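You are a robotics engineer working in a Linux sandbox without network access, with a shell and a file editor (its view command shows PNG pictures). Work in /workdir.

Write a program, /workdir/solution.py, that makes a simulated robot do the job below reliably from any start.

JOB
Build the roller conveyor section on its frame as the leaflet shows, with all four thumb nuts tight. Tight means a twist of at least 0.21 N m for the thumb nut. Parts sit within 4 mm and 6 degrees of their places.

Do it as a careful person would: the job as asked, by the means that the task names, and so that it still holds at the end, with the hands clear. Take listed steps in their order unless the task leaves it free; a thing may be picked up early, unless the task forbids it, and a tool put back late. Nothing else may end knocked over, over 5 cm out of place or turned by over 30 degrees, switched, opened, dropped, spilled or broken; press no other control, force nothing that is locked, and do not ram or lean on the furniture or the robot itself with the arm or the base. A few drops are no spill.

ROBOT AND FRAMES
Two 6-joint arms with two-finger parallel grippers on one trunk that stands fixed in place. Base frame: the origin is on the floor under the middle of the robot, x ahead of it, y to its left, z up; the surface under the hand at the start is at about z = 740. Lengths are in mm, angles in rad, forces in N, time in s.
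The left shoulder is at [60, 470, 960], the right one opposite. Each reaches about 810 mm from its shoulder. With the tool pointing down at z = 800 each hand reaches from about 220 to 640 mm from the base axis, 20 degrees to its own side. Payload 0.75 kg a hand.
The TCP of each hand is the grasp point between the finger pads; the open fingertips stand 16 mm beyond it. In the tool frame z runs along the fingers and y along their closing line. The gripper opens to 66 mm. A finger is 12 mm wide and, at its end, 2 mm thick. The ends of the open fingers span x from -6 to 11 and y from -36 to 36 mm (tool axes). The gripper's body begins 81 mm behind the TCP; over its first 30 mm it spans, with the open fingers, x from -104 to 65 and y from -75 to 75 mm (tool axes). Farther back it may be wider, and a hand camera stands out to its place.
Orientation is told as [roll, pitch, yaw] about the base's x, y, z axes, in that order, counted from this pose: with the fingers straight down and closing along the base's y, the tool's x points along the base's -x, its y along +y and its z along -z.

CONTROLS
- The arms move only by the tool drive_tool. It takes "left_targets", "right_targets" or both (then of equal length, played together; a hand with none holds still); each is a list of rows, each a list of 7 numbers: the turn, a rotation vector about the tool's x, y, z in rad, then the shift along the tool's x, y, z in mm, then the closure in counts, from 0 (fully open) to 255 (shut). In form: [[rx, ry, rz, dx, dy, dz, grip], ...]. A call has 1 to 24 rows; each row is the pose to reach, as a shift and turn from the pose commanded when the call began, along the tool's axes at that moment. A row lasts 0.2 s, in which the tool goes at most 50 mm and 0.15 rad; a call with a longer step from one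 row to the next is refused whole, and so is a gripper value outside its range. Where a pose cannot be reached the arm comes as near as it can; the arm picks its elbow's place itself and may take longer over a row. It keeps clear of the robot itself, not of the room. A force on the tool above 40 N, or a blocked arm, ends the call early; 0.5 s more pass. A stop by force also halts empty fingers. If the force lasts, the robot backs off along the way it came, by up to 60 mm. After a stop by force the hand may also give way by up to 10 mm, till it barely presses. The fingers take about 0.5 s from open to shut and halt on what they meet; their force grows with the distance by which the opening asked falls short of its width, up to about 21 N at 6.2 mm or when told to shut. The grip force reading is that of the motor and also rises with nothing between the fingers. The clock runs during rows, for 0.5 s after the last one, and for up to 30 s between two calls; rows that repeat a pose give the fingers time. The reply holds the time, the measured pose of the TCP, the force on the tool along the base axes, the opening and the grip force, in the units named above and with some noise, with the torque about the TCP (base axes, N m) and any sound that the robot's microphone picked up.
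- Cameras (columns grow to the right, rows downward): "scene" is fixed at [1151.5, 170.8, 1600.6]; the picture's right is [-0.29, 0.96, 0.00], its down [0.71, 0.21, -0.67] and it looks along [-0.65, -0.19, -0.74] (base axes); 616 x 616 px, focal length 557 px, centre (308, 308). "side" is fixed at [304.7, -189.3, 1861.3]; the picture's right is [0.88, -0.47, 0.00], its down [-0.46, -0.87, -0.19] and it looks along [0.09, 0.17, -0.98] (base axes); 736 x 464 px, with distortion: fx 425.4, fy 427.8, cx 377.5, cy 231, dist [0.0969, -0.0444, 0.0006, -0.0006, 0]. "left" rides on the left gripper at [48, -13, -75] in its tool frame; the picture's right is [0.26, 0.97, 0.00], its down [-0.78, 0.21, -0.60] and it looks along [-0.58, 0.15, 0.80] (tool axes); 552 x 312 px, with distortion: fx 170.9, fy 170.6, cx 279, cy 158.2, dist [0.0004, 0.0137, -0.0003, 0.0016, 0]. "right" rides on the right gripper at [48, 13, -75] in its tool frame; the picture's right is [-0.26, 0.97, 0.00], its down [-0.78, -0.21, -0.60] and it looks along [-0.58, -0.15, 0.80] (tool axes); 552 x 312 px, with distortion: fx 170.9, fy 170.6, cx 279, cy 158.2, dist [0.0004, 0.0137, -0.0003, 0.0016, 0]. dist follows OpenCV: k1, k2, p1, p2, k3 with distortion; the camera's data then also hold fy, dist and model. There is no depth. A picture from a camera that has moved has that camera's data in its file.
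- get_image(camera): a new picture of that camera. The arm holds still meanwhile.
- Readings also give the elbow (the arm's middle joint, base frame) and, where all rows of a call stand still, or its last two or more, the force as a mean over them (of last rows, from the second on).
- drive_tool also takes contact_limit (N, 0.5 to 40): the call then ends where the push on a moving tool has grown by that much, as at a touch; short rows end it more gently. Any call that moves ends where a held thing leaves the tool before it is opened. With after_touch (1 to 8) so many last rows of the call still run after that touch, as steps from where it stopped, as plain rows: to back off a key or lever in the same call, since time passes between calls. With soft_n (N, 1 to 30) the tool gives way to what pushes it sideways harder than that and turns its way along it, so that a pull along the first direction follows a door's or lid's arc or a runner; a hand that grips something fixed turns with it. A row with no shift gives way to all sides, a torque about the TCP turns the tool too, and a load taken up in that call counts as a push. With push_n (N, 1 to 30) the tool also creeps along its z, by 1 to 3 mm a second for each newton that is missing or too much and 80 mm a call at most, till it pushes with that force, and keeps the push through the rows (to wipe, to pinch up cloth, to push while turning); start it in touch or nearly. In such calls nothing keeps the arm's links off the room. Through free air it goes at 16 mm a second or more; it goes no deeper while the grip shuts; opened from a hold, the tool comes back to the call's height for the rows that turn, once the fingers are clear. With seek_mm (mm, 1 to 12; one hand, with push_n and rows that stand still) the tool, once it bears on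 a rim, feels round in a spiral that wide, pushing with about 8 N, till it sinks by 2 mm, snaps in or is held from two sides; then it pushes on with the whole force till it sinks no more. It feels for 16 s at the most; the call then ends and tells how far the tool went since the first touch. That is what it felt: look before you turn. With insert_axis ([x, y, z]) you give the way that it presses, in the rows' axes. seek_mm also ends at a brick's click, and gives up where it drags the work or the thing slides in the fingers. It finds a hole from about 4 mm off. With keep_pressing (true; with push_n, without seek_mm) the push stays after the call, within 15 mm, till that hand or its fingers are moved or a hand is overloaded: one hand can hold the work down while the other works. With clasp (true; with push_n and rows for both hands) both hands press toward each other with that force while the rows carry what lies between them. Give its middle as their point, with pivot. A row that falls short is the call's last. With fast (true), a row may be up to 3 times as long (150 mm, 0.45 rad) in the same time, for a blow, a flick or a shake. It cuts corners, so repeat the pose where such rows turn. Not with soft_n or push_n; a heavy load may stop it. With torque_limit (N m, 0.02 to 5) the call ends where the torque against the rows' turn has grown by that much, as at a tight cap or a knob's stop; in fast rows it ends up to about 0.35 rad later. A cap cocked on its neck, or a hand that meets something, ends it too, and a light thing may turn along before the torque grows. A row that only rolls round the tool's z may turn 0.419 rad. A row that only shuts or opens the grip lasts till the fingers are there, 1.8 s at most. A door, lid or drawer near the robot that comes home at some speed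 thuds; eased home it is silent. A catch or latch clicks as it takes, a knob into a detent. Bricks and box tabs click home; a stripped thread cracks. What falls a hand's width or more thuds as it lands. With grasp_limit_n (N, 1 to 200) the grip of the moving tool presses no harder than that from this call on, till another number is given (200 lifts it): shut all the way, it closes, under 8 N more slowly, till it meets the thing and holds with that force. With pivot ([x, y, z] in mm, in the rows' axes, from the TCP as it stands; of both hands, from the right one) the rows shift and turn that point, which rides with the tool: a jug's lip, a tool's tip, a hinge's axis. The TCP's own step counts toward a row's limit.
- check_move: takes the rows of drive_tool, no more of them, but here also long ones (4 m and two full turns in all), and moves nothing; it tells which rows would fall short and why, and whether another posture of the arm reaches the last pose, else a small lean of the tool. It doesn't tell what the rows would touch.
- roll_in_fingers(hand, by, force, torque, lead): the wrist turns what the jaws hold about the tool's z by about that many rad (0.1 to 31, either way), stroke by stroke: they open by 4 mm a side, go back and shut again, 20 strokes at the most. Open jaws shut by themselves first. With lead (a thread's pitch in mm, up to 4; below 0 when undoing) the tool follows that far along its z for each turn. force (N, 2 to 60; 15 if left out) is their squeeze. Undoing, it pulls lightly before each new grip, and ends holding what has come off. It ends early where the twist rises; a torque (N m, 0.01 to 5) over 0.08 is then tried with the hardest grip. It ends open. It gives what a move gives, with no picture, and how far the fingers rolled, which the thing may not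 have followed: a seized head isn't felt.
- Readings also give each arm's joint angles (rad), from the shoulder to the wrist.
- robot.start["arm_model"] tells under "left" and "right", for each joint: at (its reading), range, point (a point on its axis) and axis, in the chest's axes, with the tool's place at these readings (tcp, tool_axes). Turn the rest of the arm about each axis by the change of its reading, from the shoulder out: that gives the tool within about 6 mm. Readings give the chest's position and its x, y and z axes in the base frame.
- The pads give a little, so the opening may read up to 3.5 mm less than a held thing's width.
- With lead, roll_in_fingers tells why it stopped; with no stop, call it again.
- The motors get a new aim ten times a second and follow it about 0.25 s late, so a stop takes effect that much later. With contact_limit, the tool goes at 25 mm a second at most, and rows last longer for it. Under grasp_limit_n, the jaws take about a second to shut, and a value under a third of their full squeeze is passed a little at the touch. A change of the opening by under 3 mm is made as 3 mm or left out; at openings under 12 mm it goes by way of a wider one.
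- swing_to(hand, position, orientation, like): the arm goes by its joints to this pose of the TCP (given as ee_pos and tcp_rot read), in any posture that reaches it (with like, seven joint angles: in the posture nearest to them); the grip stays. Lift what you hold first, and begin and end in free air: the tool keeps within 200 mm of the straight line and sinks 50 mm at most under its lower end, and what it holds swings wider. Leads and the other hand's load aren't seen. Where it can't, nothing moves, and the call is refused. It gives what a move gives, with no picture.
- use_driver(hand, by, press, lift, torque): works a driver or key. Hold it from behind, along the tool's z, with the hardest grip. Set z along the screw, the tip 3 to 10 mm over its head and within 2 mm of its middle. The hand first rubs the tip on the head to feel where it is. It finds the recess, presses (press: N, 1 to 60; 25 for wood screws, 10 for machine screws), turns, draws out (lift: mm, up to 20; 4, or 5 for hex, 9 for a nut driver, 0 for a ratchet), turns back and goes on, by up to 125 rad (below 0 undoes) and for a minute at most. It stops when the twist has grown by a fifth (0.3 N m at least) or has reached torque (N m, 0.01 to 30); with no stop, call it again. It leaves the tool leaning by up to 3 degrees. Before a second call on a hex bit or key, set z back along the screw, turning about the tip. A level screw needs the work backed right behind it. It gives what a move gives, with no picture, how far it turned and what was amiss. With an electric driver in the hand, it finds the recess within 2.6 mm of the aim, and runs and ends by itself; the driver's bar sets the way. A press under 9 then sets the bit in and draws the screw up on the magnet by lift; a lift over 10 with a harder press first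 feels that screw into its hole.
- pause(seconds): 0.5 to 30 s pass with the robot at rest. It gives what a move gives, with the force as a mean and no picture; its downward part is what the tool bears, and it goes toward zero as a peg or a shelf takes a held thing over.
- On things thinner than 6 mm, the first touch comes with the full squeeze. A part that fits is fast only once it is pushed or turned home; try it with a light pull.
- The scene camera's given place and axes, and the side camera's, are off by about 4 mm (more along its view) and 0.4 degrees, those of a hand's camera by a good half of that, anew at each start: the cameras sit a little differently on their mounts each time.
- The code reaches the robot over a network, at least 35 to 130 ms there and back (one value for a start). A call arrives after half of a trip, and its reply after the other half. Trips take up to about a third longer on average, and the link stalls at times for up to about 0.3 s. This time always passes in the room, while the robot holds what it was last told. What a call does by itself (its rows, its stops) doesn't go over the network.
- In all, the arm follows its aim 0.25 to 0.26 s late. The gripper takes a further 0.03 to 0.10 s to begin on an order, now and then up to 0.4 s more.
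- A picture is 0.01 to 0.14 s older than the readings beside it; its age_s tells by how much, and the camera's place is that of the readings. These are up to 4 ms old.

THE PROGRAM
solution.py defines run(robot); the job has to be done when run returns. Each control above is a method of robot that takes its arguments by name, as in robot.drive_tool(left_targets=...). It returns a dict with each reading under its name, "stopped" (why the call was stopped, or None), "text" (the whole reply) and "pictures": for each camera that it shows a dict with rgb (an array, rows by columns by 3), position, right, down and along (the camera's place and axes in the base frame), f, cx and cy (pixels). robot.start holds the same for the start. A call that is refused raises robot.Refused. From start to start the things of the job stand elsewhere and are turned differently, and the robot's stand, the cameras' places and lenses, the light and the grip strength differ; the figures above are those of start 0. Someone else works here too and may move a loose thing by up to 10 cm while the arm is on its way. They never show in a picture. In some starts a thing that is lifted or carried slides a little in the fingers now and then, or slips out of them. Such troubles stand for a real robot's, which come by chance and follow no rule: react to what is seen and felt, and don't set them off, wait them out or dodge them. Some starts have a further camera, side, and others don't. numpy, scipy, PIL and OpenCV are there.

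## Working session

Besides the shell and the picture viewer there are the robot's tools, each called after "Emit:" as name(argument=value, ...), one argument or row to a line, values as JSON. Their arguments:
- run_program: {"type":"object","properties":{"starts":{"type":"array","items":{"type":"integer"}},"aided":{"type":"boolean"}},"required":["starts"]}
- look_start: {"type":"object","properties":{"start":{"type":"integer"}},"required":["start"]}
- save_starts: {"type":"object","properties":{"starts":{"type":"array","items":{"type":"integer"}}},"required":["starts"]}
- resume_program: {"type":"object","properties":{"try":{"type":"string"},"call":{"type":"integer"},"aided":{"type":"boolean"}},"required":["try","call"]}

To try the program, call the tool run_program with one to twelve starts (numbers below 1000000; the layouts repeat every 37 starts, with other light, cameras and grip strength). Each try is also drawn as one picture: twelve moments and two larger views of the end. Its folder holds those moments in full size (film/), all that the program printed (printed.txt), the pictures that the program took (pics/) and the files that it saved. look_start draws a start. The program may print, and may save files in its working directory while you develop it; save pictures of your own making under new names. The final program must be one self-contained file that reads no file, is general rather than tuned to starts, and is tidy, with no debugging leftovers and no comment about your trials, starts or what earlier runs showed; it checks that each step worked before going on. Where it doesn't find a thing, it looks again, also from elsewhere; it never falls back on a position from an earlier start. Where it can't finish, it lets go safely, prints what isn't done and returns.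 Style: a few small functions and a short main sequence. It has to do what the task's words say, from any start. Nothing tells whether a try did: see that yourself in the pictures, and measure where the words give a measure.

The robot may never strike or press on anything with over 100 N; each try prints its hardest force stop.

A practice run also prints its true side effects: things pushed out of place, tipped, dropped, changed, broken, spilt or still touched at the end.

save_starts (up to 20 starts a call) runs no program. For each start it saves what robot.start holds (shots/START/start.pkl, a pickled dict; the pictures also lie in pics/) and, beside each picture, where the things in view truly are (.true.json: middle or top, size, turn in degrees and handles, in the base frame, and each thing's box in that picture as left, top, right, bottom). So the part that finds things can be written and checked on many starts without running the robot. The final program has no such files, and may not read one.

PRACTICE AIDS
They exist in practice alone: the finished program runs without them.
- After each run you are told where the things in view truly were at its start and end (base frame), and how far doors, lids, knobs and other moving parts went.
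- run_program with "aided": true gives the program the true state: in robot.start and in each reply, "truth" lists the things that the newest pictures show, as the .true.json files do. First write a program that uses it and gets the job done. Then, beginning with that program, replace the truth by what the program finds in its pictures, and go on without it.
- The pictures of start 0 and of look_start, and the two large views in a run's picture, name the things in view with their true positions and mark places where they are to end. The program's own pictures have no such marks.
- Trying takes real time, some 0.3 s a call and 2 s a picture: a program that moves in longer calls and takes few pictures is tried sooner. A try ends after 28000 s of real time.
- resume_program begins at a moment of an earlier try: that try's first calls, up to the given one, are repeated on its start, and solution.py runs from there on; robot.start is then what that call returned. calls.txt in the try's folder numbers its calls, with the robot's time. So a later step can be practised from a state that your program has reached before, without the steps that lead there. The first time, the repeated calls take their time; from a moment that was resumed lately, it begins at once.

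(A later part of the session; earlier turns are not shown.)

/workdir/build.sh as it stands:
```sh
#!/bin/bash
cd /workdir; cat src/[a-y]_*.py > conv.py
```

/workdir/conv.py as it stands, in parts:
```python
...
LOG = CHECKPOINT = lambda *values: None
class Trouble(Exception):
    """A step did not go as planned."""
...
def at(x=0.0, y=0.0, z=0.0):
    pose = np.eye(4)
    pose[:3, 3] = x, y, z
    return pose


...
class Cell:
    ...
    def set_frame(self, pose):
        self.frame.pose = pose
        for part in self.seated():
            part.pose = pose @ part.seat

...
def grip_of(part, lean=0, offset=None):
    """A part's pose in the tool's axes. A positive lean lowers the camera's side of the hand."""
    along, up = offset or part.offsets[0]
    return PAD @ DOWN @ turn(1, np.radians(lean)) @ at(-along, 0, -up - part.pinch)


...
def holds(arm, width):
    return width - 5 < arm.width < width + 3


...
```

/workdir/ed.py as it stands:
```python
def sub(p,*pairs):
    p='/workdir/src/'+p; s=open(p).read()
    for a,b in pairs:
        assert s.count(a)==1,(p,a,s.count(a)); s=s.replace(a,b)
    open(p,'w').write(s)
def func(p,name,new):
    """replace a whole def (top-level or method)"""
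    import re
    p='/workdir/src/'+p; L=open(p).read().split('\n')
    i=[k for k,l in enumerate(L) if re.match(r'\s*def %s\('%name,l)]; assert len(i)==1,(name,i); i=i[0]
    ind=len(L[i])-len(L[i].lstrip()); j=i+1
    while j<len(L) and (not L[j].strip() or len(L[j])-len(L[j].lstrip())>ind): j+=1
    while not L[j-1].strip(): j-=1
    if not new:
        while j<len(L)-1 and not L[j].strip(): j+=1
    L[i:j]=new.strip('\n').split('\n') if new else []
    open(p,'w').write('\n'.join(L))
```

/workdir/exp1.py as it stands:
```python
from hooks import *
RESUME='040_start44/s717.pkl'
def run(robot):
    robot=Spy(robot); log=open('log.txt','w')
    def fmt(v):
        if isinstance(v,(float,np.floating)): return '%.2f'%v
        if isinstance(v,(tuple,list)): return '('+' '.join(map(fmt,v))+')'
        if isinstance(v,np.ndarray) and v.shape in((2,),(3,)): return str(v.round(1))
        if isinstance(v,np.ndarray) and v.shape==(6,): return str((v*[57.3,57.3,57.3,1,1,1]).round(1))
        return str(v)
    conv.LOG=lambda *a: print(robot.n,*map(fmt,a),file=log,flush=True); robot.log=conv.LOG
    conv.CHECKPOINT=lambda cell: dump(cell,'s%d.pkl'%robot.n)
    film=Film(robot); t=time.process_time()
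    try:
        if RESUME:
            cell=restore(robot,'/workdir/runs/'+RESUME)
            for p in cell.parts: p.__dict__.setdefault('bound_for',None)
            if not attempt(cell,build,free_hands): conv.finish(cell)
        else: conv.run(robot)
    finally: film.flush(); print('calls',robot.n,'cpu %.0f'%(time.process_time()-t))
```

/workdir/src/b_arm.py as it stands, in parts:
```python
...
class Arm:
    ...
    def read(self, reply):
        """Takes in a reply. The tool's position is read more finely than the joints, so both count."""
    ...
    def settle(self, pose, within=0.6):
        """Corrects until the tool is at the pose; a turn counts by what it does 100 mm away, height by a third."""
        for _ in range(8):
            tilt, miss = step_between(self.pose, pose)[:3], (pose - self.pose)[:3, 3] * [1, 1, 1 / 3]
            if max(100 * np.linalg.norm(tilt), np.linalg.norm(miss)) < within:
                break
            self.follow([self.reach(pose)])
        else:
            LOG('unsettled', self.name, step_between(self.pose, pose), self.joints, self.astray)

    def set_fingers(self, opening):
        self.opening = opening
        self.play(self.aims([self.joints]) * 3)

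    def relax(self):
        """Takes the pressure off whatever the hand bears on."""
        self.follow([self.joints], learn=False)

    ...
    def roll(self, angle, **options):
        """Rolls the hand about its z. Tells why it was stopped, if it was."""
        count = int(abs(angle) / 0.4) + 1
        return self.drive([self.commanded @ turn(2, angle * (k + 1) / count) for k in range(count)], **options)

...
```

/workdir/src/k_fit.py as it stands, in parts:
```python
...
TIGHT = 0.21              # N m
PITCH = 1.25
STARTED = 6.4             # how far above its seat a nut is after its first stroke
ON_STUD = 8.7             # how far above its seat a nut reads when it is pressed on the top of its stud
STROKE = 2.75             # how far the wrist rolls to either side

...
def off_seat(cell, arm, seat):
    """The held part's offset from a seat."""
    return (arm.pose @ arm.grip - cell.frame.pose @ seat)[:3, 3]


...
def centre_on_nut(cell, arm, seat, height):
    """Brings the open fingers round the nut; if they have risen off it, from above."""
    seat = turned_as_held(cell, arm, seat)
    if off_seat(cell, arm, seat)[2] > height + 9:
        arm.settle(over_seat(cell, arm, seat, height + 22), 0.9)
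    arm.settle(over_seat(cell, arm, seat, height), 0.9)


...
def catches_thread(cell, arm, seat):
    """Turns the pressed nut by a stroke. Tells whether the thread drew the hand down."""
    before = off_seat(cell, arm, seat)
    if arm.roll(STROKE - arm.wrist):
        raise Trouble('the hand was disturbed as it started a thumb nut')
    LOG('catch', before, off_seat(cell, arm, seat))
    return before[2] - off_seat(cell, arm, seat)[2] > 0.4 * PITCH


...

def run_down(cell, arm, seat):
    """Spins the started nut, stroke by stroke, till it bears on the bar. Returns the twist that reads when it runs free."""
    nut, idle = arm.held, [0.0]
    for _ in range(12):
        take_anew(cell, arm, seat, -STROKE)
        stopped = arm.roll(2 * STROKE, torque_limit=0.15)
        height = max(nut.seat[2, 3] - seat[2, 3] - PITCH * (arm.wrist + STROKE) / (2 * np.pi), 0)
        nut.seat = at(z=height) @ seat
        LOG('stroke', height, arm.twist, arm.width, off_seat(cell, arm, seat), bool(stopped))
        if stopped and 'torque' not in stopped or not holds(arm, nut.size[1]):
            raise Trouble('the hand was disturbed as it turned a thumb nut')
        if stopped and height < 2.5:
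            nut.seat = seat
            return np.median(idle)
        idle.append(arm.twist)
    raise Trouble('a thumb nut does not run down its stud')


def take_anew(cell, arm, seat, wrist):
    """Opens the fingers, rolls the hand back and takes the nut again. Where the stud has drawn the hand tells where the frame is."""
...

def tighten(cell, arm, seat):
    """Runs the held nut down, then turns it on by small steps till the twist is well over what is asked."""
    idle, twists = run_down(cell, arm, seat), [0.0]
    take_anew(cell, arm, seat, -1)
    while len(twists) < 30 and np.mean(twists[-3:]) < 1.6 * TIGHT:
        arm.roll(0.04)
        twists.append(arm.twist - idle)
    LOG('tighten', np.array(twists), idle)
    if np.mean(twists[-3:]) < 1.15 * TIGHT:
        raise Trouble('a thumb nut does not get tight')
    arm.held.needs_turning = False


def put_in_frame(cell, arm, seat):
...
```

```bash
cd /workdir/runs/046_start44; awk '$1>=882 && $1<=906' forces.txt; grep -m1 STOP log.txt
```

```text
882 drive l 14 p [473. 105. 824.] F [ 4. -3. -1.] M [0.3 0.  0. ] w 28.2 q [ 0.74  0.83  1.05 -0.04  1.24 -2.75]
883 drive l 2 p [473. 105. 824.] F [-5.  4.  0.] M [-0.2 -0.1 -0.1] w 28.2 q [ 0.74  0.83  1.05 -0.04  1.23 -2.75]
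884 drive l 3 p [474. 105. 824.] F [ 9. -9. -0.] M [0.2 0.1 0. ] w 42.0 q [ 0.74  0.83  1.05 -0.04  1.23 -2.75]
885 drive l 14 p [474. 105. 825.] F [ 5. -4. -1.] M [ 0.1  0.  -0.1] w 42.0 q [ 0.74  0.83  1.05 -0.04  1.23  2.74]
886 drive l 3 p [473. 105. 825.] F [-4.  3.  0.] M [-0.3  0.   0. ] w 28.6 q [ 0.74  0.83  1.05 -0.04  1.23  2.74]
887 drive l 14 p [474. 105. 824.] F [0. 1. 0.] M [-0.1 -0.2 -0.5] w 28.2 q [ 0.74  0.83  1.05 -0.04  1.23 -2.62]
888 drive l 2 p [473. 105. 824.] F [ -8.   7. -15.] M [-0.2 -0.3 -0.4] w 27.9 q [ 0.74  0.83  1.05 -0.04  1.23 -2.6 ]
889 drive l 3 p [474. 105. 826.] F [ 9. -8. -4.] M [0.1 0.1 0. ] w 42.0 q [ 0.74  0.83  1.05 -0.04  1.24 -2.57]
890 drive l 9 p [474. 104. 827.] F [ 1. -2. -5.] M [-0.1 -0.2 -0.1] w 42.0 q [ 0.74  0.83  1.05 -0.04  1.23  0.99]
891 drive l 2 p [475. 104. 827.] F [ 5. -5.  1.] M [ 0.2  0.2 -0. ] w 42.0 q [ 0.74  0.83  1.05 -0.04  1.23  1.02]
892 drive l 2 p [474. 104. 826.] F [ 5. -5.  2.] M [0.2 0.1 0. ] w 42.0 q [ 0.74  0.83  1.06 -0.04  1.23  1.  ]
893 drive l 2 p [473. 105. 826.] F [ 2. -2.  2.] M [-0.1 -0.1 -0. ] w 42.0 q [ 0.74  0.83  1.06 -0.04  1.23  0.99]
894 drive l 2 p [475. 104. 826.] F [0. 0. 1.] M [0.  0.2 0. ] w 42.0 q [ 0.74  0.83  1.05 -0.04  1.22  0.99]
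895 drive l 2 p [473. 106. 824.] F [-2.  1.  1.] M [-0.  -0.2  0. ] w 42.0 q [ 0.74  0.83  1.06 -0.04  1.23  0.99]
896 drive l 2 p [476. 103. 828.] F [-6.  5.  1.] M [ 0.1  0.1 -0. ] w 42.0 q [ 0.74  0.83  1.05 -0.04  1.23  0.99]
897 drive l 2 p [474. 105. 825.] F [ 4. -4.  3.] M [0.2 0.1 0. ] w 42.0 q [ 0.74  0.83  1.06 -0.04  1.23  0.99]
898 drive l 2 p [475. 104. 829.] F [-12.  11.  -0.] M [-0.1 -0.2  0. ] w 42.0 q [ 0.74  0.83  1.04 -0.04  1.24  0.99]
899 drive l 3 p [475. 106. 829.] F [-14.  13. -12.] M [-0.2 -0.4 -0.1] w 28.2 q [ 0.74  0.83  1.04 -0.04  1.25  0.99]
900 drive l 1 p [475. 106. 829.] F [ 3. -4. -2.] M [ 0.1 -0.   0.5] w 28.2 q [ 0.74  0.83  1.04 -0.04  1.25  0.99]
901 drive l 1 p [475. 106. 829.] F [ 7. -7. -2.] M [0.2 0.2 0.6] w 28.2 q [ 0.74  0.83  1.04 -0.04  1.25  0.96]
902 drive l 1 p [475. 105. 829.] F [ 7. -8. -2.] M [0.2 0.2 0.6] w 28.2 q [ 0.74  0.83  1.04 -0.04  1.25  0.92]
903 drive l 2 p [475. 105. 829.] F [ 9. -8. -3.] M [-0.   0.3 -0.1] w 28.4 q [ 0.74  0.83  1.04 -0.04  1.25  0.92]
904 drive l 3 p [475. 105. 829.] F [ 5. -4. -2.] M [ 0.  -0.1 -0. ] w 46.2 q [ 0.74  0.83  1.04 -0.04  1.24  0.92]
905 drive l 5 p [476. 104. 876.] F [-1.  0. -6.] M [-0.2 -0.1 -0. ] w 46.2 q [ 0.74  0.78  0.99 -0.04  1.35  0.93]
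906 drive l 3 p [477. 104. 922.] F [-0.  1. -6.] M [-0.2 -0.1  0. ] w 66.0 q [ 0.74  0.74  0.9  -0.04  1.46  0.94]
775 STOP drive_tool stopped in row 14 (left hand): the torque grew by the amount asked; the commanded pose is 
```

```bash
cd /workdir; python3 - <<'EOF'
from ed import *
func('k_fit.py','take_anew','')
func('k_fit.py','run_down','''def take_anew(cell, arm, seat):
    """Opens the fingers, rolls the hand back and takes the nut again. Where the stud has drawn the hand tells where the frame is."""
    nut = arm.held
    arm.grip = grip_of(nut)
    cell.set_frame(at(*0.6 * off_seat(cell, arm, seat)[:2]) @ cell.frame.pose)
    arm.relax()
    arm.set_fingers(nut.size[1] + 12)
    arm.roll(-STROKE - arm.wrist)
    centre_on_nut(cell, arm, seat, nut.seat[2, 3] - seat[2, 3])
    arm.set_fingers(0)


def turn_nut(arm, seat, angle, **options):
    """Turns the held nut on and keeps count of its height. Tells whether the twist stopped the hand."""
    nut, start = arm.held, arm.wrist
    stopped = arm.roll(angle, **options)
    nut.seat = at(z=max(nut.seat[2, 3] - seat[2, 3] - LEAD * (arm.wrist - start), 0)) @ seat
    if stopped and 'torque' not in stopped or not holds(arm, nut.size[1]):
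        raise Trouble('the hand was disturbed as it turned a thumb nut')
    return bool(stopped)


def run_down(cell, arm, seat):
    """Spins the started nut, stroke by stroke, till it is nearly on the bar. Returns the twist that reads when it runs free."""
    idle = [0.0]
    while (free := (arm.held.seat[2, 3] - seat[2, 3]) / LEAD - 1) > 0.2:
        take_anew(cell, arm, seat)
        if turn_nut(arm, seat, min(free, 2 * STROKE), torque_limit=0.15):
            break
        idle.append(arm.twist)
        LOG('stroke', arm.held.seat[2, 3] - seat[2, 3], arm.twist, arm.width, off_seat(cell, arm, seat))
    return np.median(idle)
''')
func('k_fit.py','tighten','''def tighten(cell, arm, seat):
    """Runs the held nut down, then turns it on by ever smaller steps till the twist is well over what is asked."""
    idle, twists = run_down(cell, arm, seat), [0.0]
    while len(twists) < 50 and np.mean(twists[-3:]) < 1.6 * TIGHT:
        if arm.wrist > STROKE - 0.1:
            take_anew(cell, arm, seat)
        turn_nut(arm, seat, np.clip(0.6 * (1.6 * TIGHT - twists[-1]), 0.04, 0.2))
        twists.append(arm.twist - idle)
    LOG('tighten', np.array(twists), idle, arm.wrist)
    if np.mean(twists[-3:]) < 1.15 * TIGHT:
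        raise Trouble('a thumb nut does not get tight')
    arm.held.seat, arm.held.needs_turning = seat, False
''')
sub('k_fit.py',("PITCH = 1.25\n","LEAD = 1.25 / (2 * np.pi)      # how far a nut advances for each rad\n"),("> 0.4 * PITCH","> 0.9 * LEAD * STROKE"),("STROKE = 2.75 ","STROKE = 2.8  "))
sub('b_arm.py',('''        """Corrects until the tool is at the pose; a turn counts by what it does 100 mm away, height by a third."""
        for _ in range(8):''','''        """Corrects till the tool is at the pose, asking less each time; a turn counts by what it does 100 mm away, height by a third."""
        for tolerance in within * np.array([1, 1, 1, 1.1, 1.3, 1.5, 1.8, 2.2, 2.7]):'''),("np.linalg.norm(miss)) < within:","np.linalg.norm(miss)) < tolerance:"))
s=open('/workdir/exp1.py').read().replace("RESUME='040_start44/s717.pkl'","RESUME=None"); open('/workdir/exp1.py','w').write(s)
EOF
./build.sh; python3 -c "import conv"; cat > rep.sh <<'EOF'
#!/bin/bash
for d in /workdir/runs/$1_*; do echo == $d; grep -e TROUBLE -e TRUTH -e unsettled -e SOUND -e seek -e STOP $d/log.txt | cut -c1-130 | head -${2:-16}; grep -e touch -e catch -e tighten -e gauged $d/log.txt | awk '/touch/{n++} /gauged/{g=$0; sub(/.*gauged/,"",g)} /catch/{c=$0; sub(/.*catch/,"",c); printf "   touches %d;%s |%s\n", n,c,g; n=0} /tighten/{s=$0; print "      " substr(s,length(s)-50)}' | tr -s ' '; done; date
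EOF
```

```text
(no output)
```

Emit:
run_program(
  starts=[46,49,51,52,53,54],
  aided=true,
)

```text
start 46: the program ran to its end; ended at 1691 s after 1011 calls; force stops 2, the hardest at 40 N; side effects: none; picture: runs/047_start46/film.png
truly, at the start (base frame, mm): steel roller middle [343.0, 295.0, 761.0], turned 0.0 degrees; steel roller middle [451.0, 295.0, 761.0], turned 180.0 degrees; steel roller middle [499.0, 295.0, 761.0], turned 0.0 degrees; brake roller middle [395.0, 295.0, 761.0], turned 0.0 degrees; steel roller middle [603.0, 295.0, 761.0], turned 0.0 degrees; brake roller middle [551.0, 295.0, 761.0], turned 0.0 degrees; end stop middle [520.0, -365.0, 789.0], turned -90.0 degrees; guide bar middle [459.0, -219.0, 748.0], turned 4.0 degrees; guide bar middle [471.0, -304.0, 748.0], turned -5.0 degrees; thumb nut middle [311.0, 106.0, 748.0], turned 157.0 degrees; thumb nut middle [326.0, 25.0, 748.0], turned 10.0 degrees; thumb nut middle [294.0, -71.0, 748.0], turned 68.0 degrees; thumb nut middle [340.0, -141.0, 748.0], turned -170.0 degrees; conveyor frame middle [500.0, 0.0, 777.0], turned -90.0 degrees
truly, at the end (base frame, mm): steel roller middle [492.0, 32.0, 780.0], turned 90.0 degrees; steel roller middle [493.0, 82.0, 780.0], turned -90.0 degrees; steel roller middle [492.0, -68.0, 780.0], turned 90.0 degrees; brake roller middle [490.0, -118.0, 780.0], turned 90.0 degrees; steel roller middle [490.0, 133.0, 780.0], turned 90.0 degrees; brake roller middle [492.0, -18.0, 780.0], turned 90.0 degrees; end stop middle [491.0, -154.0, 791.0], turned -90.0 degrees; guide bar middle [403.0, -2.0, 796.0], turned -90.0 degrees; guide bar middle [580.0, -4.0, 796.0], turned -90.0 degrees; thumb nut middle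 [403.0, 108.0, 812.0], turned -85.0 degrees; thumb nut middle [581.0, 107.0, 812.0], turned 94.0 degrees; thumb nut middle [579.0, -113.0, 812.0], turned -165.0 degrees; thumb nut middle [401.0, -112.0, 812.0], turned -34.0 degrees
Setback: the thumb nut has been moved
Setback: the left arm was stopped: stopped in row 2 (left hand): the force on the tool passed its limit at 40 N (the readings are from after the stop); the commanded pose is now the measured one
Setback: a thumb nut does not get tight
calls 1011 cpu 94

start 49: the program ran to its end; ended at 1471 s after 861 calls; force stops 1, the hardest at 40 N; side effects: none; picture: runs/047_start49/film.png
truly, at the start (base frame, mm): steel roller middle [343.0, 345.0, 761.0], turned 0.0 degrees; steel roller middle [451.0, 345.0, 761.0], turned 180.0 degrees; steel roller middle [499.0, 345.0, 761.0], turned 0.0 degrees; brake roller middle [395.0, 345.0, 761.0], turned 0.0 degrees; steel roller middle [603.0, 345.0, 761.0], turned 0.0 degrees; brake roller middle [551.0, 345.0, 761.0], turned 0.0 degrees; end stop middle [520.0, -315.0, 789.0], turned -90.0 degrees; guide bar middle [421.0, -179.0, 748.0], turned 10.0 degrees; guide bar middle [477.0, -274.0, 748.0], turned 179.0 degrees; thumb nut middle [361.0, 95.0, 748.0], turned 112.0 degrees; thumb nut middle [298.0, 107.0, 748.0], turned -121.0 degrees; thumb nut middle [343.0, 28.0, 748.0], turned -88.0 degrees; thumb nut middle [417.0, -334.0, 748.0], turned 72.0 degrees; conveyor frame middle [500.0, 50.0, 777.0], turned -90.0 degrees
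truly, at the end (base frame, mm): steel roller middle [495.0, 79.0, 780.0], turned 89.0 degrees; steel roller middle [496.0, 129.0, 780.0], turned -91.0 degrees; steel roller middle [492.0, -21.0, 780.0], turned 89.0 degrees; brake roller middle [489.0, -71.0, 780.0], turned 89.0 degrees; steel roller middle [496.0, 179.0, 780.0], turned 89.0 degrees; brake roller middle [493.0, 29.0, 780.0], turned 89.0 degrees; end stop middle [489.0, -108.0, 791.0], turned -91.0 degrees; guide bar middle [405.0, 46.0, 796.0], turned -91.0 degrees; guide bar middle [582.0, 43.0, 796.0], turned 89.0 degrees; thumb nut middle [584.0, 153.0, 812.0], turned -128.0 degrees; thumb nut middle [406.0, 156.0, 812.0], turned 23.0 degrees; thumb nut middle [579.0, -67.0, 812.0], turned 39.0 degrees; thumb nut middle [401.0, -64.0, 812.0], turned -116.0 degrees
calls 861 cpu 49

start 51: the program ran to its end; ended at 1495 s after 868 calls; force stops 0; side effects: none; picture: runs/047_start51/film.png
truly, at the start (base frame, mm): steel roller middle [393.0, 295.0, 761.0], turned 0.0 degrees; steel roller middle [501.0, 295.0, 761.0], turned 180.0 degrees; steel roller middle [549.0, 295.0, 761.0], turned 0.0 degrees; brake roller middle [445.0, 295.0, 761.0], turned 0.0 degrees; steel roller middle [653.0, 295.0, 761.0], turned 0.0 degrees; brake roller middle [601.0, 295.0, 761.0], turned 0.0 degrees; end stop middle [570.0, -365.0, 789.0], turned -90.0 degrees; guide bar middle [606.0, -225.0, 748.0], turned 1.0 degrees; guide bar middle [579.0, -292.0, 748.0], turned -177.0 degrees; thumb nut middle [405.0, -36.0, 748.0], turned 78.0 degrees; thumb nut middle [339.0, 268.0, 748.0], turned -82.0 degrees; thumb nut middle [384.0, 154.0, 748.0], turned 126.0 degrees; thumb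 nut middle [386.0, 27.0, 748.0], turned -170.0 degrees; conveyor frame middle [550.0, 0.0, 777.0], turned -90.0 degrees
truly, at the end (base frame, mm): steel roller middle [541.0, 34.0, 780.0], turned 90.0 degrees; steel roller middle [544.0, 84.0, 780.0], turned -91.0 degrees; steel roller middle [542.0, -66.0, 780.0], turned 90.0 degrees; brake roller middle [541.0, -115.0, 780.0], turned -91.0 degrees; steel roller middle [542.0, 134.0, 780.0], turned -91.0 degrees; brake roller middle [542.0, -16.0, 780.0], turned 90.0 degrees; end stop middle [541.0, -152.0, 791.0], turned -91.0 degrees; guide bar middle [453.0, 1.0, 796.0], turned 90.0 degrees; guide bar middle [630.0, -1.0, 796.0], turned 89.0 degrees; thumb nut middle [452.0, -110.0, 812.0], turned -125.0 degrees; thumb nut middle [453.0, 110.0, 812.0], turned 56.0 degrees; thumb nut middle [631.0, 109.0, 812.0], turned -94.0 degrees; thumb nut middle [630.0, -111.0, 812.0], turned -10.0 degrees
Setback: the guide bar is not where it was
calls 868 cpu 61

start 52: the program ran to its end; ended at 1425 s after 868 calls; force stops 0; side effects: none; picture: runs/047_start52/film.png
truly, at the start (base frame, mm): steel roller middle [393.0, 395.0, 761.0], turned 0.0 degrees; steel roller middle [501.0, 395.0, 761.0], turned 180.0 degrees; steel roller middle [549.0, 395.0, 761.0], turned 0.0 degrees; brake roller middle [445.0, 395.0, 761.0], turned 0.0 degrees; steel roller middle [653.0, 395.0, 761.0], turned 0.0 degrees; brake roller middle [601.0, 395.0, 761.0], turned 0.0 degrees; end stop middle [570.0, -265.0, 789.0], turned -90.0 degrees; guide bar middle [522.0, -125.0, 748.0], turned -1.0 degrees; guide bar middle [490.0, -198.0, 748.0], turned 3.0 degrees; thumb nut middle [375.0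, 252.0, 748.0], turned -30.0 degrees; thumb nut middle [354.0, 45.0, 748.0], turned -94.0 degrees; thumb nut middle [379.0, 130.0, 748.0], turned 93.0 degrees; thumb nut middle [361.0, -24.0, 748.0], turned -106.0 degrees; conveyor frame middle [550.0, 100.0, 777.0], turned -90.0 degrees
truly, at the end (base frame, mm): steel roller middle [543.0, 134.0, 780.0], turned 89.0 degrees; steel roller middle [542.0, 184.0, 780.0], turned -91.0 degrees; steel roller middle [541.0, 34.0, 780.0], turned 89.0 degrees; brake roller middle [537.0, -17.0, 780.0], turned 89.0 degrees; steel roller middle [545.0, 234.0, 780.0], turned -91.0 degrees; brake roller middle [540.0, 83.0, 780.0], turned 89.0 degrees; end stop middle [538.0, -53.0, 791.0], turned -91.0 degrees; guide bar middle [452.0, 100.0, 796.0], turned 89.0 degrees; guide bar middle [630.0, 97.0, 796.0], turned 89.0 degrees; thumb nut middle [454.0, 211.0, 812.0], turned 84.0 degrees; thumb nut middle [628.0, -13.0, 812.0], turned 79.0 degrees; thumb nut middle [632.0, 207.0, 812.0], turned -123.0 degrees; thumb nut middle [450.0, -9.0, 812.0], turned 37.0 degrees
calls 868 cpu 46

start 53: the program ran to its end; ended at 1620 s after 979 calls; force stops 0; side effects: none; picture: runs/047_start53/film.png
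truly, at the start (base frame, mm): steel roller middle [443.0, 395.0, 761.0], turned 0.0 degrees; steel roller middle [551.0, 395.0, 761.0], turned 180.0 degrees; steel roller middle [599.0, 395.0, 761.0], turned 0.0 degrees; brake roller middle [495.0, 395.0, 761.0], turned 0.0 degrees; steel roller middle [703.0, 395.0, 761.0], turned 0.0 degrees; brake roller middle [651.0, 395.0, 761.0], turned 0.0 degrees; end stop middle [620.0, -265.0, 789.0], turned -90.0 degrees; guide bar middle [544.0, -150.0, 748.0], turned 6.0 degrees; guide bar middle [579.0, -332.0, 748.0], turned -176.0 degrees; thumb nut middle [441.0, 174.0, 748.0], turned -88.0 degrees; thumb nut middle [410.0, 33.0, 748.0], turned 15.0 degrees; thumb nut middle [375.0, 273.0, 748.0], turned 35.0 degrees; thumb nut middle [423.0, -54.0, 748.0], turned -39.0 degrees; conveyor frame middle [600.0, 100.0, 777.0], turned -90.0 degrees
truly, at the end (base frame, mm): steel roller middle [592.0, 134.0, 780.0], turned 90.0 degrees; steel roller middle [592.0, 184.0, 780.0], turned -91.0 degrees; steel roller middle [593.0, 34.0, 780.0], turned -91.0 degrees; brake roller middle [591.0, -16.0, 780.0], turned 89.0 degrees; steel roller middle [594.0, 234.0, 780.0], turned -91.0 degrees; brake roller middle [593.0, 84.0, 780.0], turned -90.0 degrees; end stop middle [591.0, -53.0, 791.0], turned -91.0 degrees; guide bar middle [504.0, 101.0, 796.0], turned 90.0 degrees; guide bar middle [680.0, 98.0, 796.0], turned 90.0 degrees; thumb nut middle [682.0, 209.0, 812.0], turned 56.0 degrees; thumb nut middle [680.0, -11.0, 812.0], turned 170.0 degrees; thumb nut middle [504.0, 210.0, 812.0], turned 157.0 degrees; thumb nut middle [502.0, -10.0, 812.0], turned 37.0 degrees
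Setback: the hand was disturbed as it turned a thumb nut
calls 979 cpu 55

start 54: the program ran to its end; ended at 1420 s after 864 calls; force stops 0; side effects: none; picture: runs/047_start54/film.png
truly, at the start (base frame, mm): steel roller middle [393.0, 295.0, 761.0], turned 0.0 degrees; steel roller middle [501.0, 295.0, 761.0], turned 180.0 degrees; steel roller middle [549.0, 295.0, 761.0], turned 0.0 degrees; brake roller middle [445.0, 295.0, 761.0], turned 0.0 degrees; steel roller middle [653.0, 295.0, 761.0], turned 0.0 degrees; brake roller middle [601.0, 295.0, 761.0], turned 0.0 degrees; end stop middle [570.0, -365.0, 789.0], turned -90.0 degrees; guide bar middle [603.0, -234.0, 748.0], turned -3.0 degrees; guide bar middle [478.0, -318.0, 748.0], turned 4.0 degrees; thumb nut middle [386.0, 101.0, 748.0], turned -139.0 degrees; thumb nut middle [395.0, 163.0, 748.0], turned 48.0 degrees; thumb nut middle [395.0, -90.0, 748.0], turned 165.0 degrees; thumb nut middle [402.0, -230.0, 748.0], turned -65.0 degrees; conveyor frame middle [550.0, 0.0, 777.0], turned -90.0 degrees; conveyor leaflet middle [794.0, 72.0, 873.0], turned -91.0 degrees
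truly, at the end (base frame, mm): steel roller middle [546.0, 33.0, 780.0], turned 90.0 degrees; steel roller middle [546.0, 84.0, 780.0], turned -90.0 degrees; steel roller middle [546.0, -66.0, 780.0], turned -90.0 degrees; brake roller middle [544.0, -117.0, 780.0], turned 90.0 degrees; steel roller middle [545.0, 135.0, 780.0], turned -90.0 degrees; brake roller middle [544.0, -16.0, 780.0], turned 90.0 degrees; end stop middle [544.0, -153.0, 791.0], turned -90.0 degrees; guide bar middle [456.0, 1.0, 796.0], turned -90.0 degrees; guide bar middle [634.0, -3.0, 796.0], turned -90.0 degrees; thumb nut middle [635.0, 108.0, 812.0], turned -8.0 degrees; thumb nut middle [457.0, 110.0, 812.0], turned 169.0 degrees; thumb nut middle [633.0, -112.0, 812.0], turned -56.0 degrees; thumb nut middle [455.0, -110.0, 812.0], turned 96.0 degrees
calls 864 cpu 51
```

```bash
cd /workdir; ls; ls runs | tail -12; cat rep.sh; wc -l src/*
```

```text
__pycache__
build.sh
cal1.pkl
cal1.py
cal2.py
cal3.pkl
cal3.py
cal4.py
cal5.pkl
cal5.py
conv.py
crop.py
dev.py
dry.py
dt.py
dt2.pkl
dt2.py
dt3.py
ed.py
exp1.py
exp2.py
exp3.py
explore.py
fallback.py
ff.py
fing.py
fr.py
grav.py
hooks.py
kin.py
lay.py
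mont.py
ortho.py
pics
release.py
rep.sh
runs
sheet.py
shim.py
shots
solution.py
src
start0
t.py
tab.py
trk.py
v
041_start48
042_start44
043_start44
044_start44
045_start44
046_start44
047_start46
047_start49
047_start51
047_start52
047_start53
047_start54
#!/bin/bash
for d in /workdir/runs/$1_*; do echo == $d; grep -e TROUBLE -e TRUTH -e unsettled -e SOUND -e seek -e STOP $d/log.txt | cut -c1-130 | head -${2:-16}; grep -e touch -e catch -e tighten -e gauged $d/log.txt | awk '/touch/{n++} /gauged/{g=$0; sub(/.*gauged/,"",g)} /catch/{c=$0; sub(/.*catch/,"",c); printf "   touches %d;%s |%s\n", n,c,g; n=0} /tighten/{s=$0; print "      " substr(s,length(s)-50)}' | tr -s ' '; done; date
   85 src/a_geom.py
  265 src/b_arm.py
  118 src/c_view.py
  348 src/d_things.py
   80 src/e_find.py
   51 src/f_calib.py
  223 src/g_cell.py
   62 src/h_plan.py
  140 src/i_handle.py
   77 src/j_shift.py
  187 src/k_fit.py
  130 src/l_job.py
   59 src/m_main.py
 1825 total
```

```bash
cd /workdir; ./rep.sh 047 2>&1 | head -200
```

```text
== /workdir/runs/047_start46
126 TRUTH thumb nut [334.  17. 749.] 10.00 1
127 TRUTH thumb nut [376. -28. 748.] 10.00 0
128 TROUBLE the thumb nut has been moved
309 seek [-1.8  0.8  2. ]
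342 STOP drive_tool stopped in row 2 (left hand): the force on the tool passed its limit at 40 N (the readings
342 seek [-0.  -0.6  4.2]
345 STOP drive_tool stopped in row 2 (left hand): the force on the tool passed its limit at 40 N (the readings
345 TROUBLE the left arm was stopped: stopped in row 2 (left hand): the force on the tool passed its limit at 40 N (the readings a
918 TRUTH guide bar [471. -43. 796.] -89.00 0
918 TRUTH thumb nut [291.  64. 812.] -83.00 0
919 TRUTH thumb nut [ 473. -152.  812.] -163.00 0
919 TROUBLE a thumb nut does not get tight
920 TRUTH steel roller [381.  41. 780.] -89.00 90
920 TRUTH steel roller [377.  91. 780.] 91.00 90
 touches 10; [0.5 1.9 5.6] [0.4 1.9 2.3] | [-0. 0. 0. -0.2 0. 1.5] [0.8 0.6] [1.7 1.2]
 0.11 0.18 0.18 0.24 0.21 0.28 0.4 0.44] 0.00 1.91
 touches 3; [-0.7 -0.2 6.1] [-0.3 -0.8 4.9] | [-0. 0. 0. -0.1 -0. -2.5] [0.9 0.3] [1.1 1. ]
 0.04 0.11 0.18 0.26 0.32 0.32 0.39] 0.04 1.75
 touches 3; [-0.4 0.2 6.1] [-0.8 0.4 4.7] | [ 0. -0. -0. 0.2 -0.2 -1.2] [ 0.1 -1. ] [ 0.3 -0.8]
 0.16 0.2 0.26 0.24 0.3 0.3 0.39 0.34] 0.00 1.83
 touches 3; [0.9 1.5 7.1] [ 0.6 -0.6 4.4] | [-0. -0. -0. -0.7 0.6 0.8] [ 0.4 -0.9] [ 1.3 -1.5]
 .01 0.01 0.02 -0.02 0. 0.01 0.01 0.02 -0.04
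 965 tighten [0. 0.3 0.31 0.39 0.36] 0.00 1.03
== /workdir/runs/047_start49
376 seek [-1.  -1.3  4.7]
502 STOP drive_tool stopped in row 2 (right hand): the force on the tool passed its limit at 40 N (the reading
502 seek [1.  1.  3.3]
633 TRUTH thumb nut [ 292. -159.  812.] -115.00 0
637 TRUTH steel roller [383.  35. 780.] -90.00 90
647 TRUTH conveyor frame [381. -50. 777.] -90.00 0
648 TRUTH end stop [ 380. -202.  791.] -90.00 0
 touches 3; [-0.8 0.2 6.1] [-1.1 -0.2 4.9] | [ 0. -0. 0. 0.3 -0.5 -2.1] [0.9 0.5] [1. 0.7]
 0.06 0.16 0.16 0.22 0.27 0.31 0.34 0.4 ] 0.03 1.71
 touches 3; [-0.7 -0.4 6.3] [-0.2 -0.8 4.8] | [ 0. 0. 0. -0.6 0. -0.3] [1. 0.3] [ 0.9 -0.6]
 0.02 0.09 0.17 0.25 0.3 0.35 0.36] 0.05 1.77
 touches 3; [0. 1.3 6.1] [-0.9 1. 4.6] | [ 0. 0. 0. 0.6 -0.3 -0.5] [ 0.2 -1. ] [0. 0.1]
 0.09 0.05 0.06 0.19 0.23 0.3 0.32 0.44] 0.00 1.73
 touches 5; [0.3 0.7 5.8] [-0.2 0.3 4.8] | [-0. 0. 0. 0.9 -0.1 -0.8] [ 0.5 -0.9] [ 0.4 -0.4]
 0.03 0.03 0.05 0.15 0.22 0.3 0.37 0.39] 0.02 1.76
== /workdir/runs/047_start51
384 TRUTH guide bar [ 620. -311.  748.] -179.00 0
385 TRUTH guide bar [ 639. -320.  748.] -179.00 0
449 TROUBLE the guide bar is not where it was
795 TRUTH steel roller [384.  82. 780.] -91.00 90
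795 TRUTH end stop [ 382. -154.  791.] -91.00 0
816 TRUTH steel roller [382.  32. 780.] 90.00 90
816 TRUTH steel roller [382. -68. 780.] 90.00 90
816 TRUTH brake roller [ 382. -117.  780.] -90.00 90
816 TRUTH brake roller [382. -18. 780.] 90.00 90
 touches 3; [-0.8 -0.3 6.3] [-0.7 -1.1 5.2] | [ 0. 0. 0. 1.7 -0.6 -1.8] [0.9 0.5] [1.4 1.2]
 0.13 0.2 0.24 0.21 0.32 0.3 0.35 0.39] 0.01 1.82
 touches 3; [-0. 0.1 6.2] [-0.3 -0.5 5. ] | [ 0. -0. -0. 0.5 -0.3 -0.2] [1. 0.3] [1.2 0.4]
 0.01 0.09 0.11 0.27 0.35 0.35 0.38] 0.05 1.74
 touches 3; [-0.4 0.8 5.8] [-1. 0.7 4.5] | [ 0. 0. 0. 0.6 -0.2 0. ] [ 0.1 -1. ] [ 0.7 -1.1]
 0.07 0. 0.15 0.17 0.26 0.31 0.34 0.38] 0.04 1.83
 touches 3; [-0.5 1.1 6.4] [-0.6 0.1 5. ] | [-0. 0. 0. -0. 0.5 0.3] [ 0.4 -0.9] [ 1. -0.7]
 0.05 0.12 0.16 0.32 0.31 0.32 0.38] 0.03 1.70
== /workdir/runs/047_start52
562 TRUTH steel roller [379. 128. 780.] -89.00 90
583 TRUTH steel roller [380. 178. 780.] -89.00 90
649 TRUTH steel roller [381. -23. 780.] 91.00 90
649 TRUTH conveyor frame [379.  42. 777.] -90.00 0
653 TRUTH steel roller [381.  77. 780.] 91.00 90
654 TRUTH brake roller [378. -74. 780.] 90.00 90
654 TRUTH end stop [ 379. -110.  791.] -90.00 0
654 TRUTH guide bar [467.  41. 796.] 90.00 0
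654 TRUTH thumb nut [290. -68. 812.] 38.00 0
 touches 3; [-0.2 -0.3 6.5] [-0.2 -0.6 4.7] | [-0. -0. -0. -0.5 -0.1 -1.7] [0.7 0.7] [1.2 0.3]
 0. 0.05 0.2 0.26 0.33 0.35 0.4 ] 0.07 1.79
 touches 3; [-1.3 -0.7 6.2] [-0.6 -1.4 4.7] | [-0. 0. 0. 1.8 -0.2 -0.2] [0.9 0.5] [ 0.4 -0.2]
 0.05 0.2 0.2 0.29 0.31 0.32 0.32 0.38] 0.02 1.82
 touches 3; [-0.3 1.2 6.4] [-0.7 0.8 4.2] | [-0. 0. 0. 1.3 0.1 -0.6] [ 0.3 -1. ] [ 1.3 -1.6]
 0.17 0.21 0.23 0.21 0.3 0.38 0.38] 0.06 2.17
 touches 3; [-0.5 0.1 6.3] [-0.6 0.6 3.7] | [-0. 0. 0. 1.6 0.1 1.1] [ 0.5 -0.9] [ 2.2 -0.8]
 0. 0.03 0.09 0.29 0.31 0.34 0.4 ] 0.03 1.82
== /workdir/runs/047_start53
643 TRUTH steel roller [ 431. -153.  780.] -89.00 90
643 TRUTH brake roller [ 430. -204.  780.] 91.00 90
685 TRUTH brake roller [ 427. -204.  780.] 90.00 90
685 TRUTH steel roller [427.  46. 780.] -90.00 90
685 TRUTH end stop [ 428. -241.  791.] -90.00 0
685 TRUTH guide bar [515. -89. 796.] 90.00 0
685 TRUTH thumb nut [ 338. -199.  812.] 38.00 0
686 TRUTH steel roller [ 428. -154.  780.] -90.00 90
686 TRUTH brake roller [ 427. -104.  780.] -90.00 90
686 TRUTH conveyor frame [426. -89. 777.] -90.00 0
689 TRUTH end stop [ 425. -241.  791.] -90.00 0
689 TRUTH guide bar [337. -88. 796.] 90.00 0
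690 TRUTH steel roller [425. -56. 780.] 89.00 90
690 TRUTH steel roller [425.  -5. 780.] -91.00 90
690 TRUTH brake roller [ 423. -206.  780.] 89.00 90
690 TRUTH guide bar [513. -91. 796.] 89.00 0
 touches 4; [-0.2 -1.1 7.2] [1.2 1.3 3.5] | [-0. 0. 0. -0.2 0.4 2. ] [0.9 0.4] [1.4 1.5]
 0.05 0.1 0.16 0.13 0.34 0.33 0.35] 0.04 2.59
 touches 3; [-0.3 -0.1 6.4] [-0.1 -0.3 5.1] | [-0. -0. -0. -0.4 0. -0.3] [1. 0.2] [ 0.5 -0.4]
 tighten [ 0. 12.2 7.8 0.2 0.4 0.4] 0.00 -0.50
 touches 3; [-0.1 0.4 6.5] [-0.5 0.6 5. ] | [ 0. 0. -0. -0.3 -0.2 -1. ] [ 0.1 -1. ] [ 0.8 -1.1]
 0.08 0.14 0.23 0.28 0.27 0.34 0.39 0.35] 0.04 1.85
 touches 6; [ 0.7 -0.2 6.8] [ 0.8 -0.1 5.4] | [ 0. -0. -0. -1. -0.1 0.1] [ 0.5 -0.9] [ 1.4 -1.5]
 0.2 0.3 0.28 0.31 0.34 0.34 0.32] 0.04 1.86
== /workdir/runs/047_start54
203 STOP drive_tool stopped in row 2 (left hand): it sank and bears again, or is held from two sides; the comm
203 seek [ 1.9 -0.3 -1.4]
575 TRUTH brake roller [ 380. -169.  780.] 90.00 90
627 TRUTH steel roller [381. -19. 780.] 90.00 90
627 TRUTH steel roller [ 381. -118.  780.] -90.00 90
627 TRUTH end stop [ 380. -205.  791.] -90.00 0
687 TRUTH brake roller [378. -69. 780.] 90.00 90
694 TRUTH guide bar [290. -52. 796.] -90.00 0
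716 TRUTH steel roller [379.  32. 780.] -90.00 90
803 TRUTH conveyor frame [378. -53. 777.] -90.00 0
 touches 3; [-1.1 -0.6 6.2] [-0. -1. 4.8] | [-0. 0. 0. 0. 0. -0.6] [0.8 0.6] [0.7 0. ]
 0. 0.02 0.05 0.17 0.27 0.37 0.37] 0.06 1.75
 touches 5; [2. 0.3 5.5] [1. 1.3 4.5] | [-0. 0. 0. 0.9 -0.2 -0.5] [1. 0.3] [0.1 2.3]
 0.24 0.28 0.26 0.27 0.34 0.36 0.41] 0.04 1.91
 touches 3; [-0.4 1. 6.2] [-0.9 0.7 5.1] | [-0. 0. 0. 0.5 0.2 1.8] [ 0.1 -1. ] [-0.6 -0.2]
 0.12 0.24 0.16 0.27 0.3 0.4 0.45] 0.03 1.93
 touches 3; [ 0.5 -0.1 6.3] [0.2 0.1 5. ] | [ 0. -0. -0. 0.3 -0. 1.8] [ 0.4 -0.9] [ 0.9 -1.2]
 0.02 0.11 0.14 0.27 0.28 0.35 0.34 0.48] 0.02 1.75
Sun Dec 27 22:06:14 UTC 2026
```

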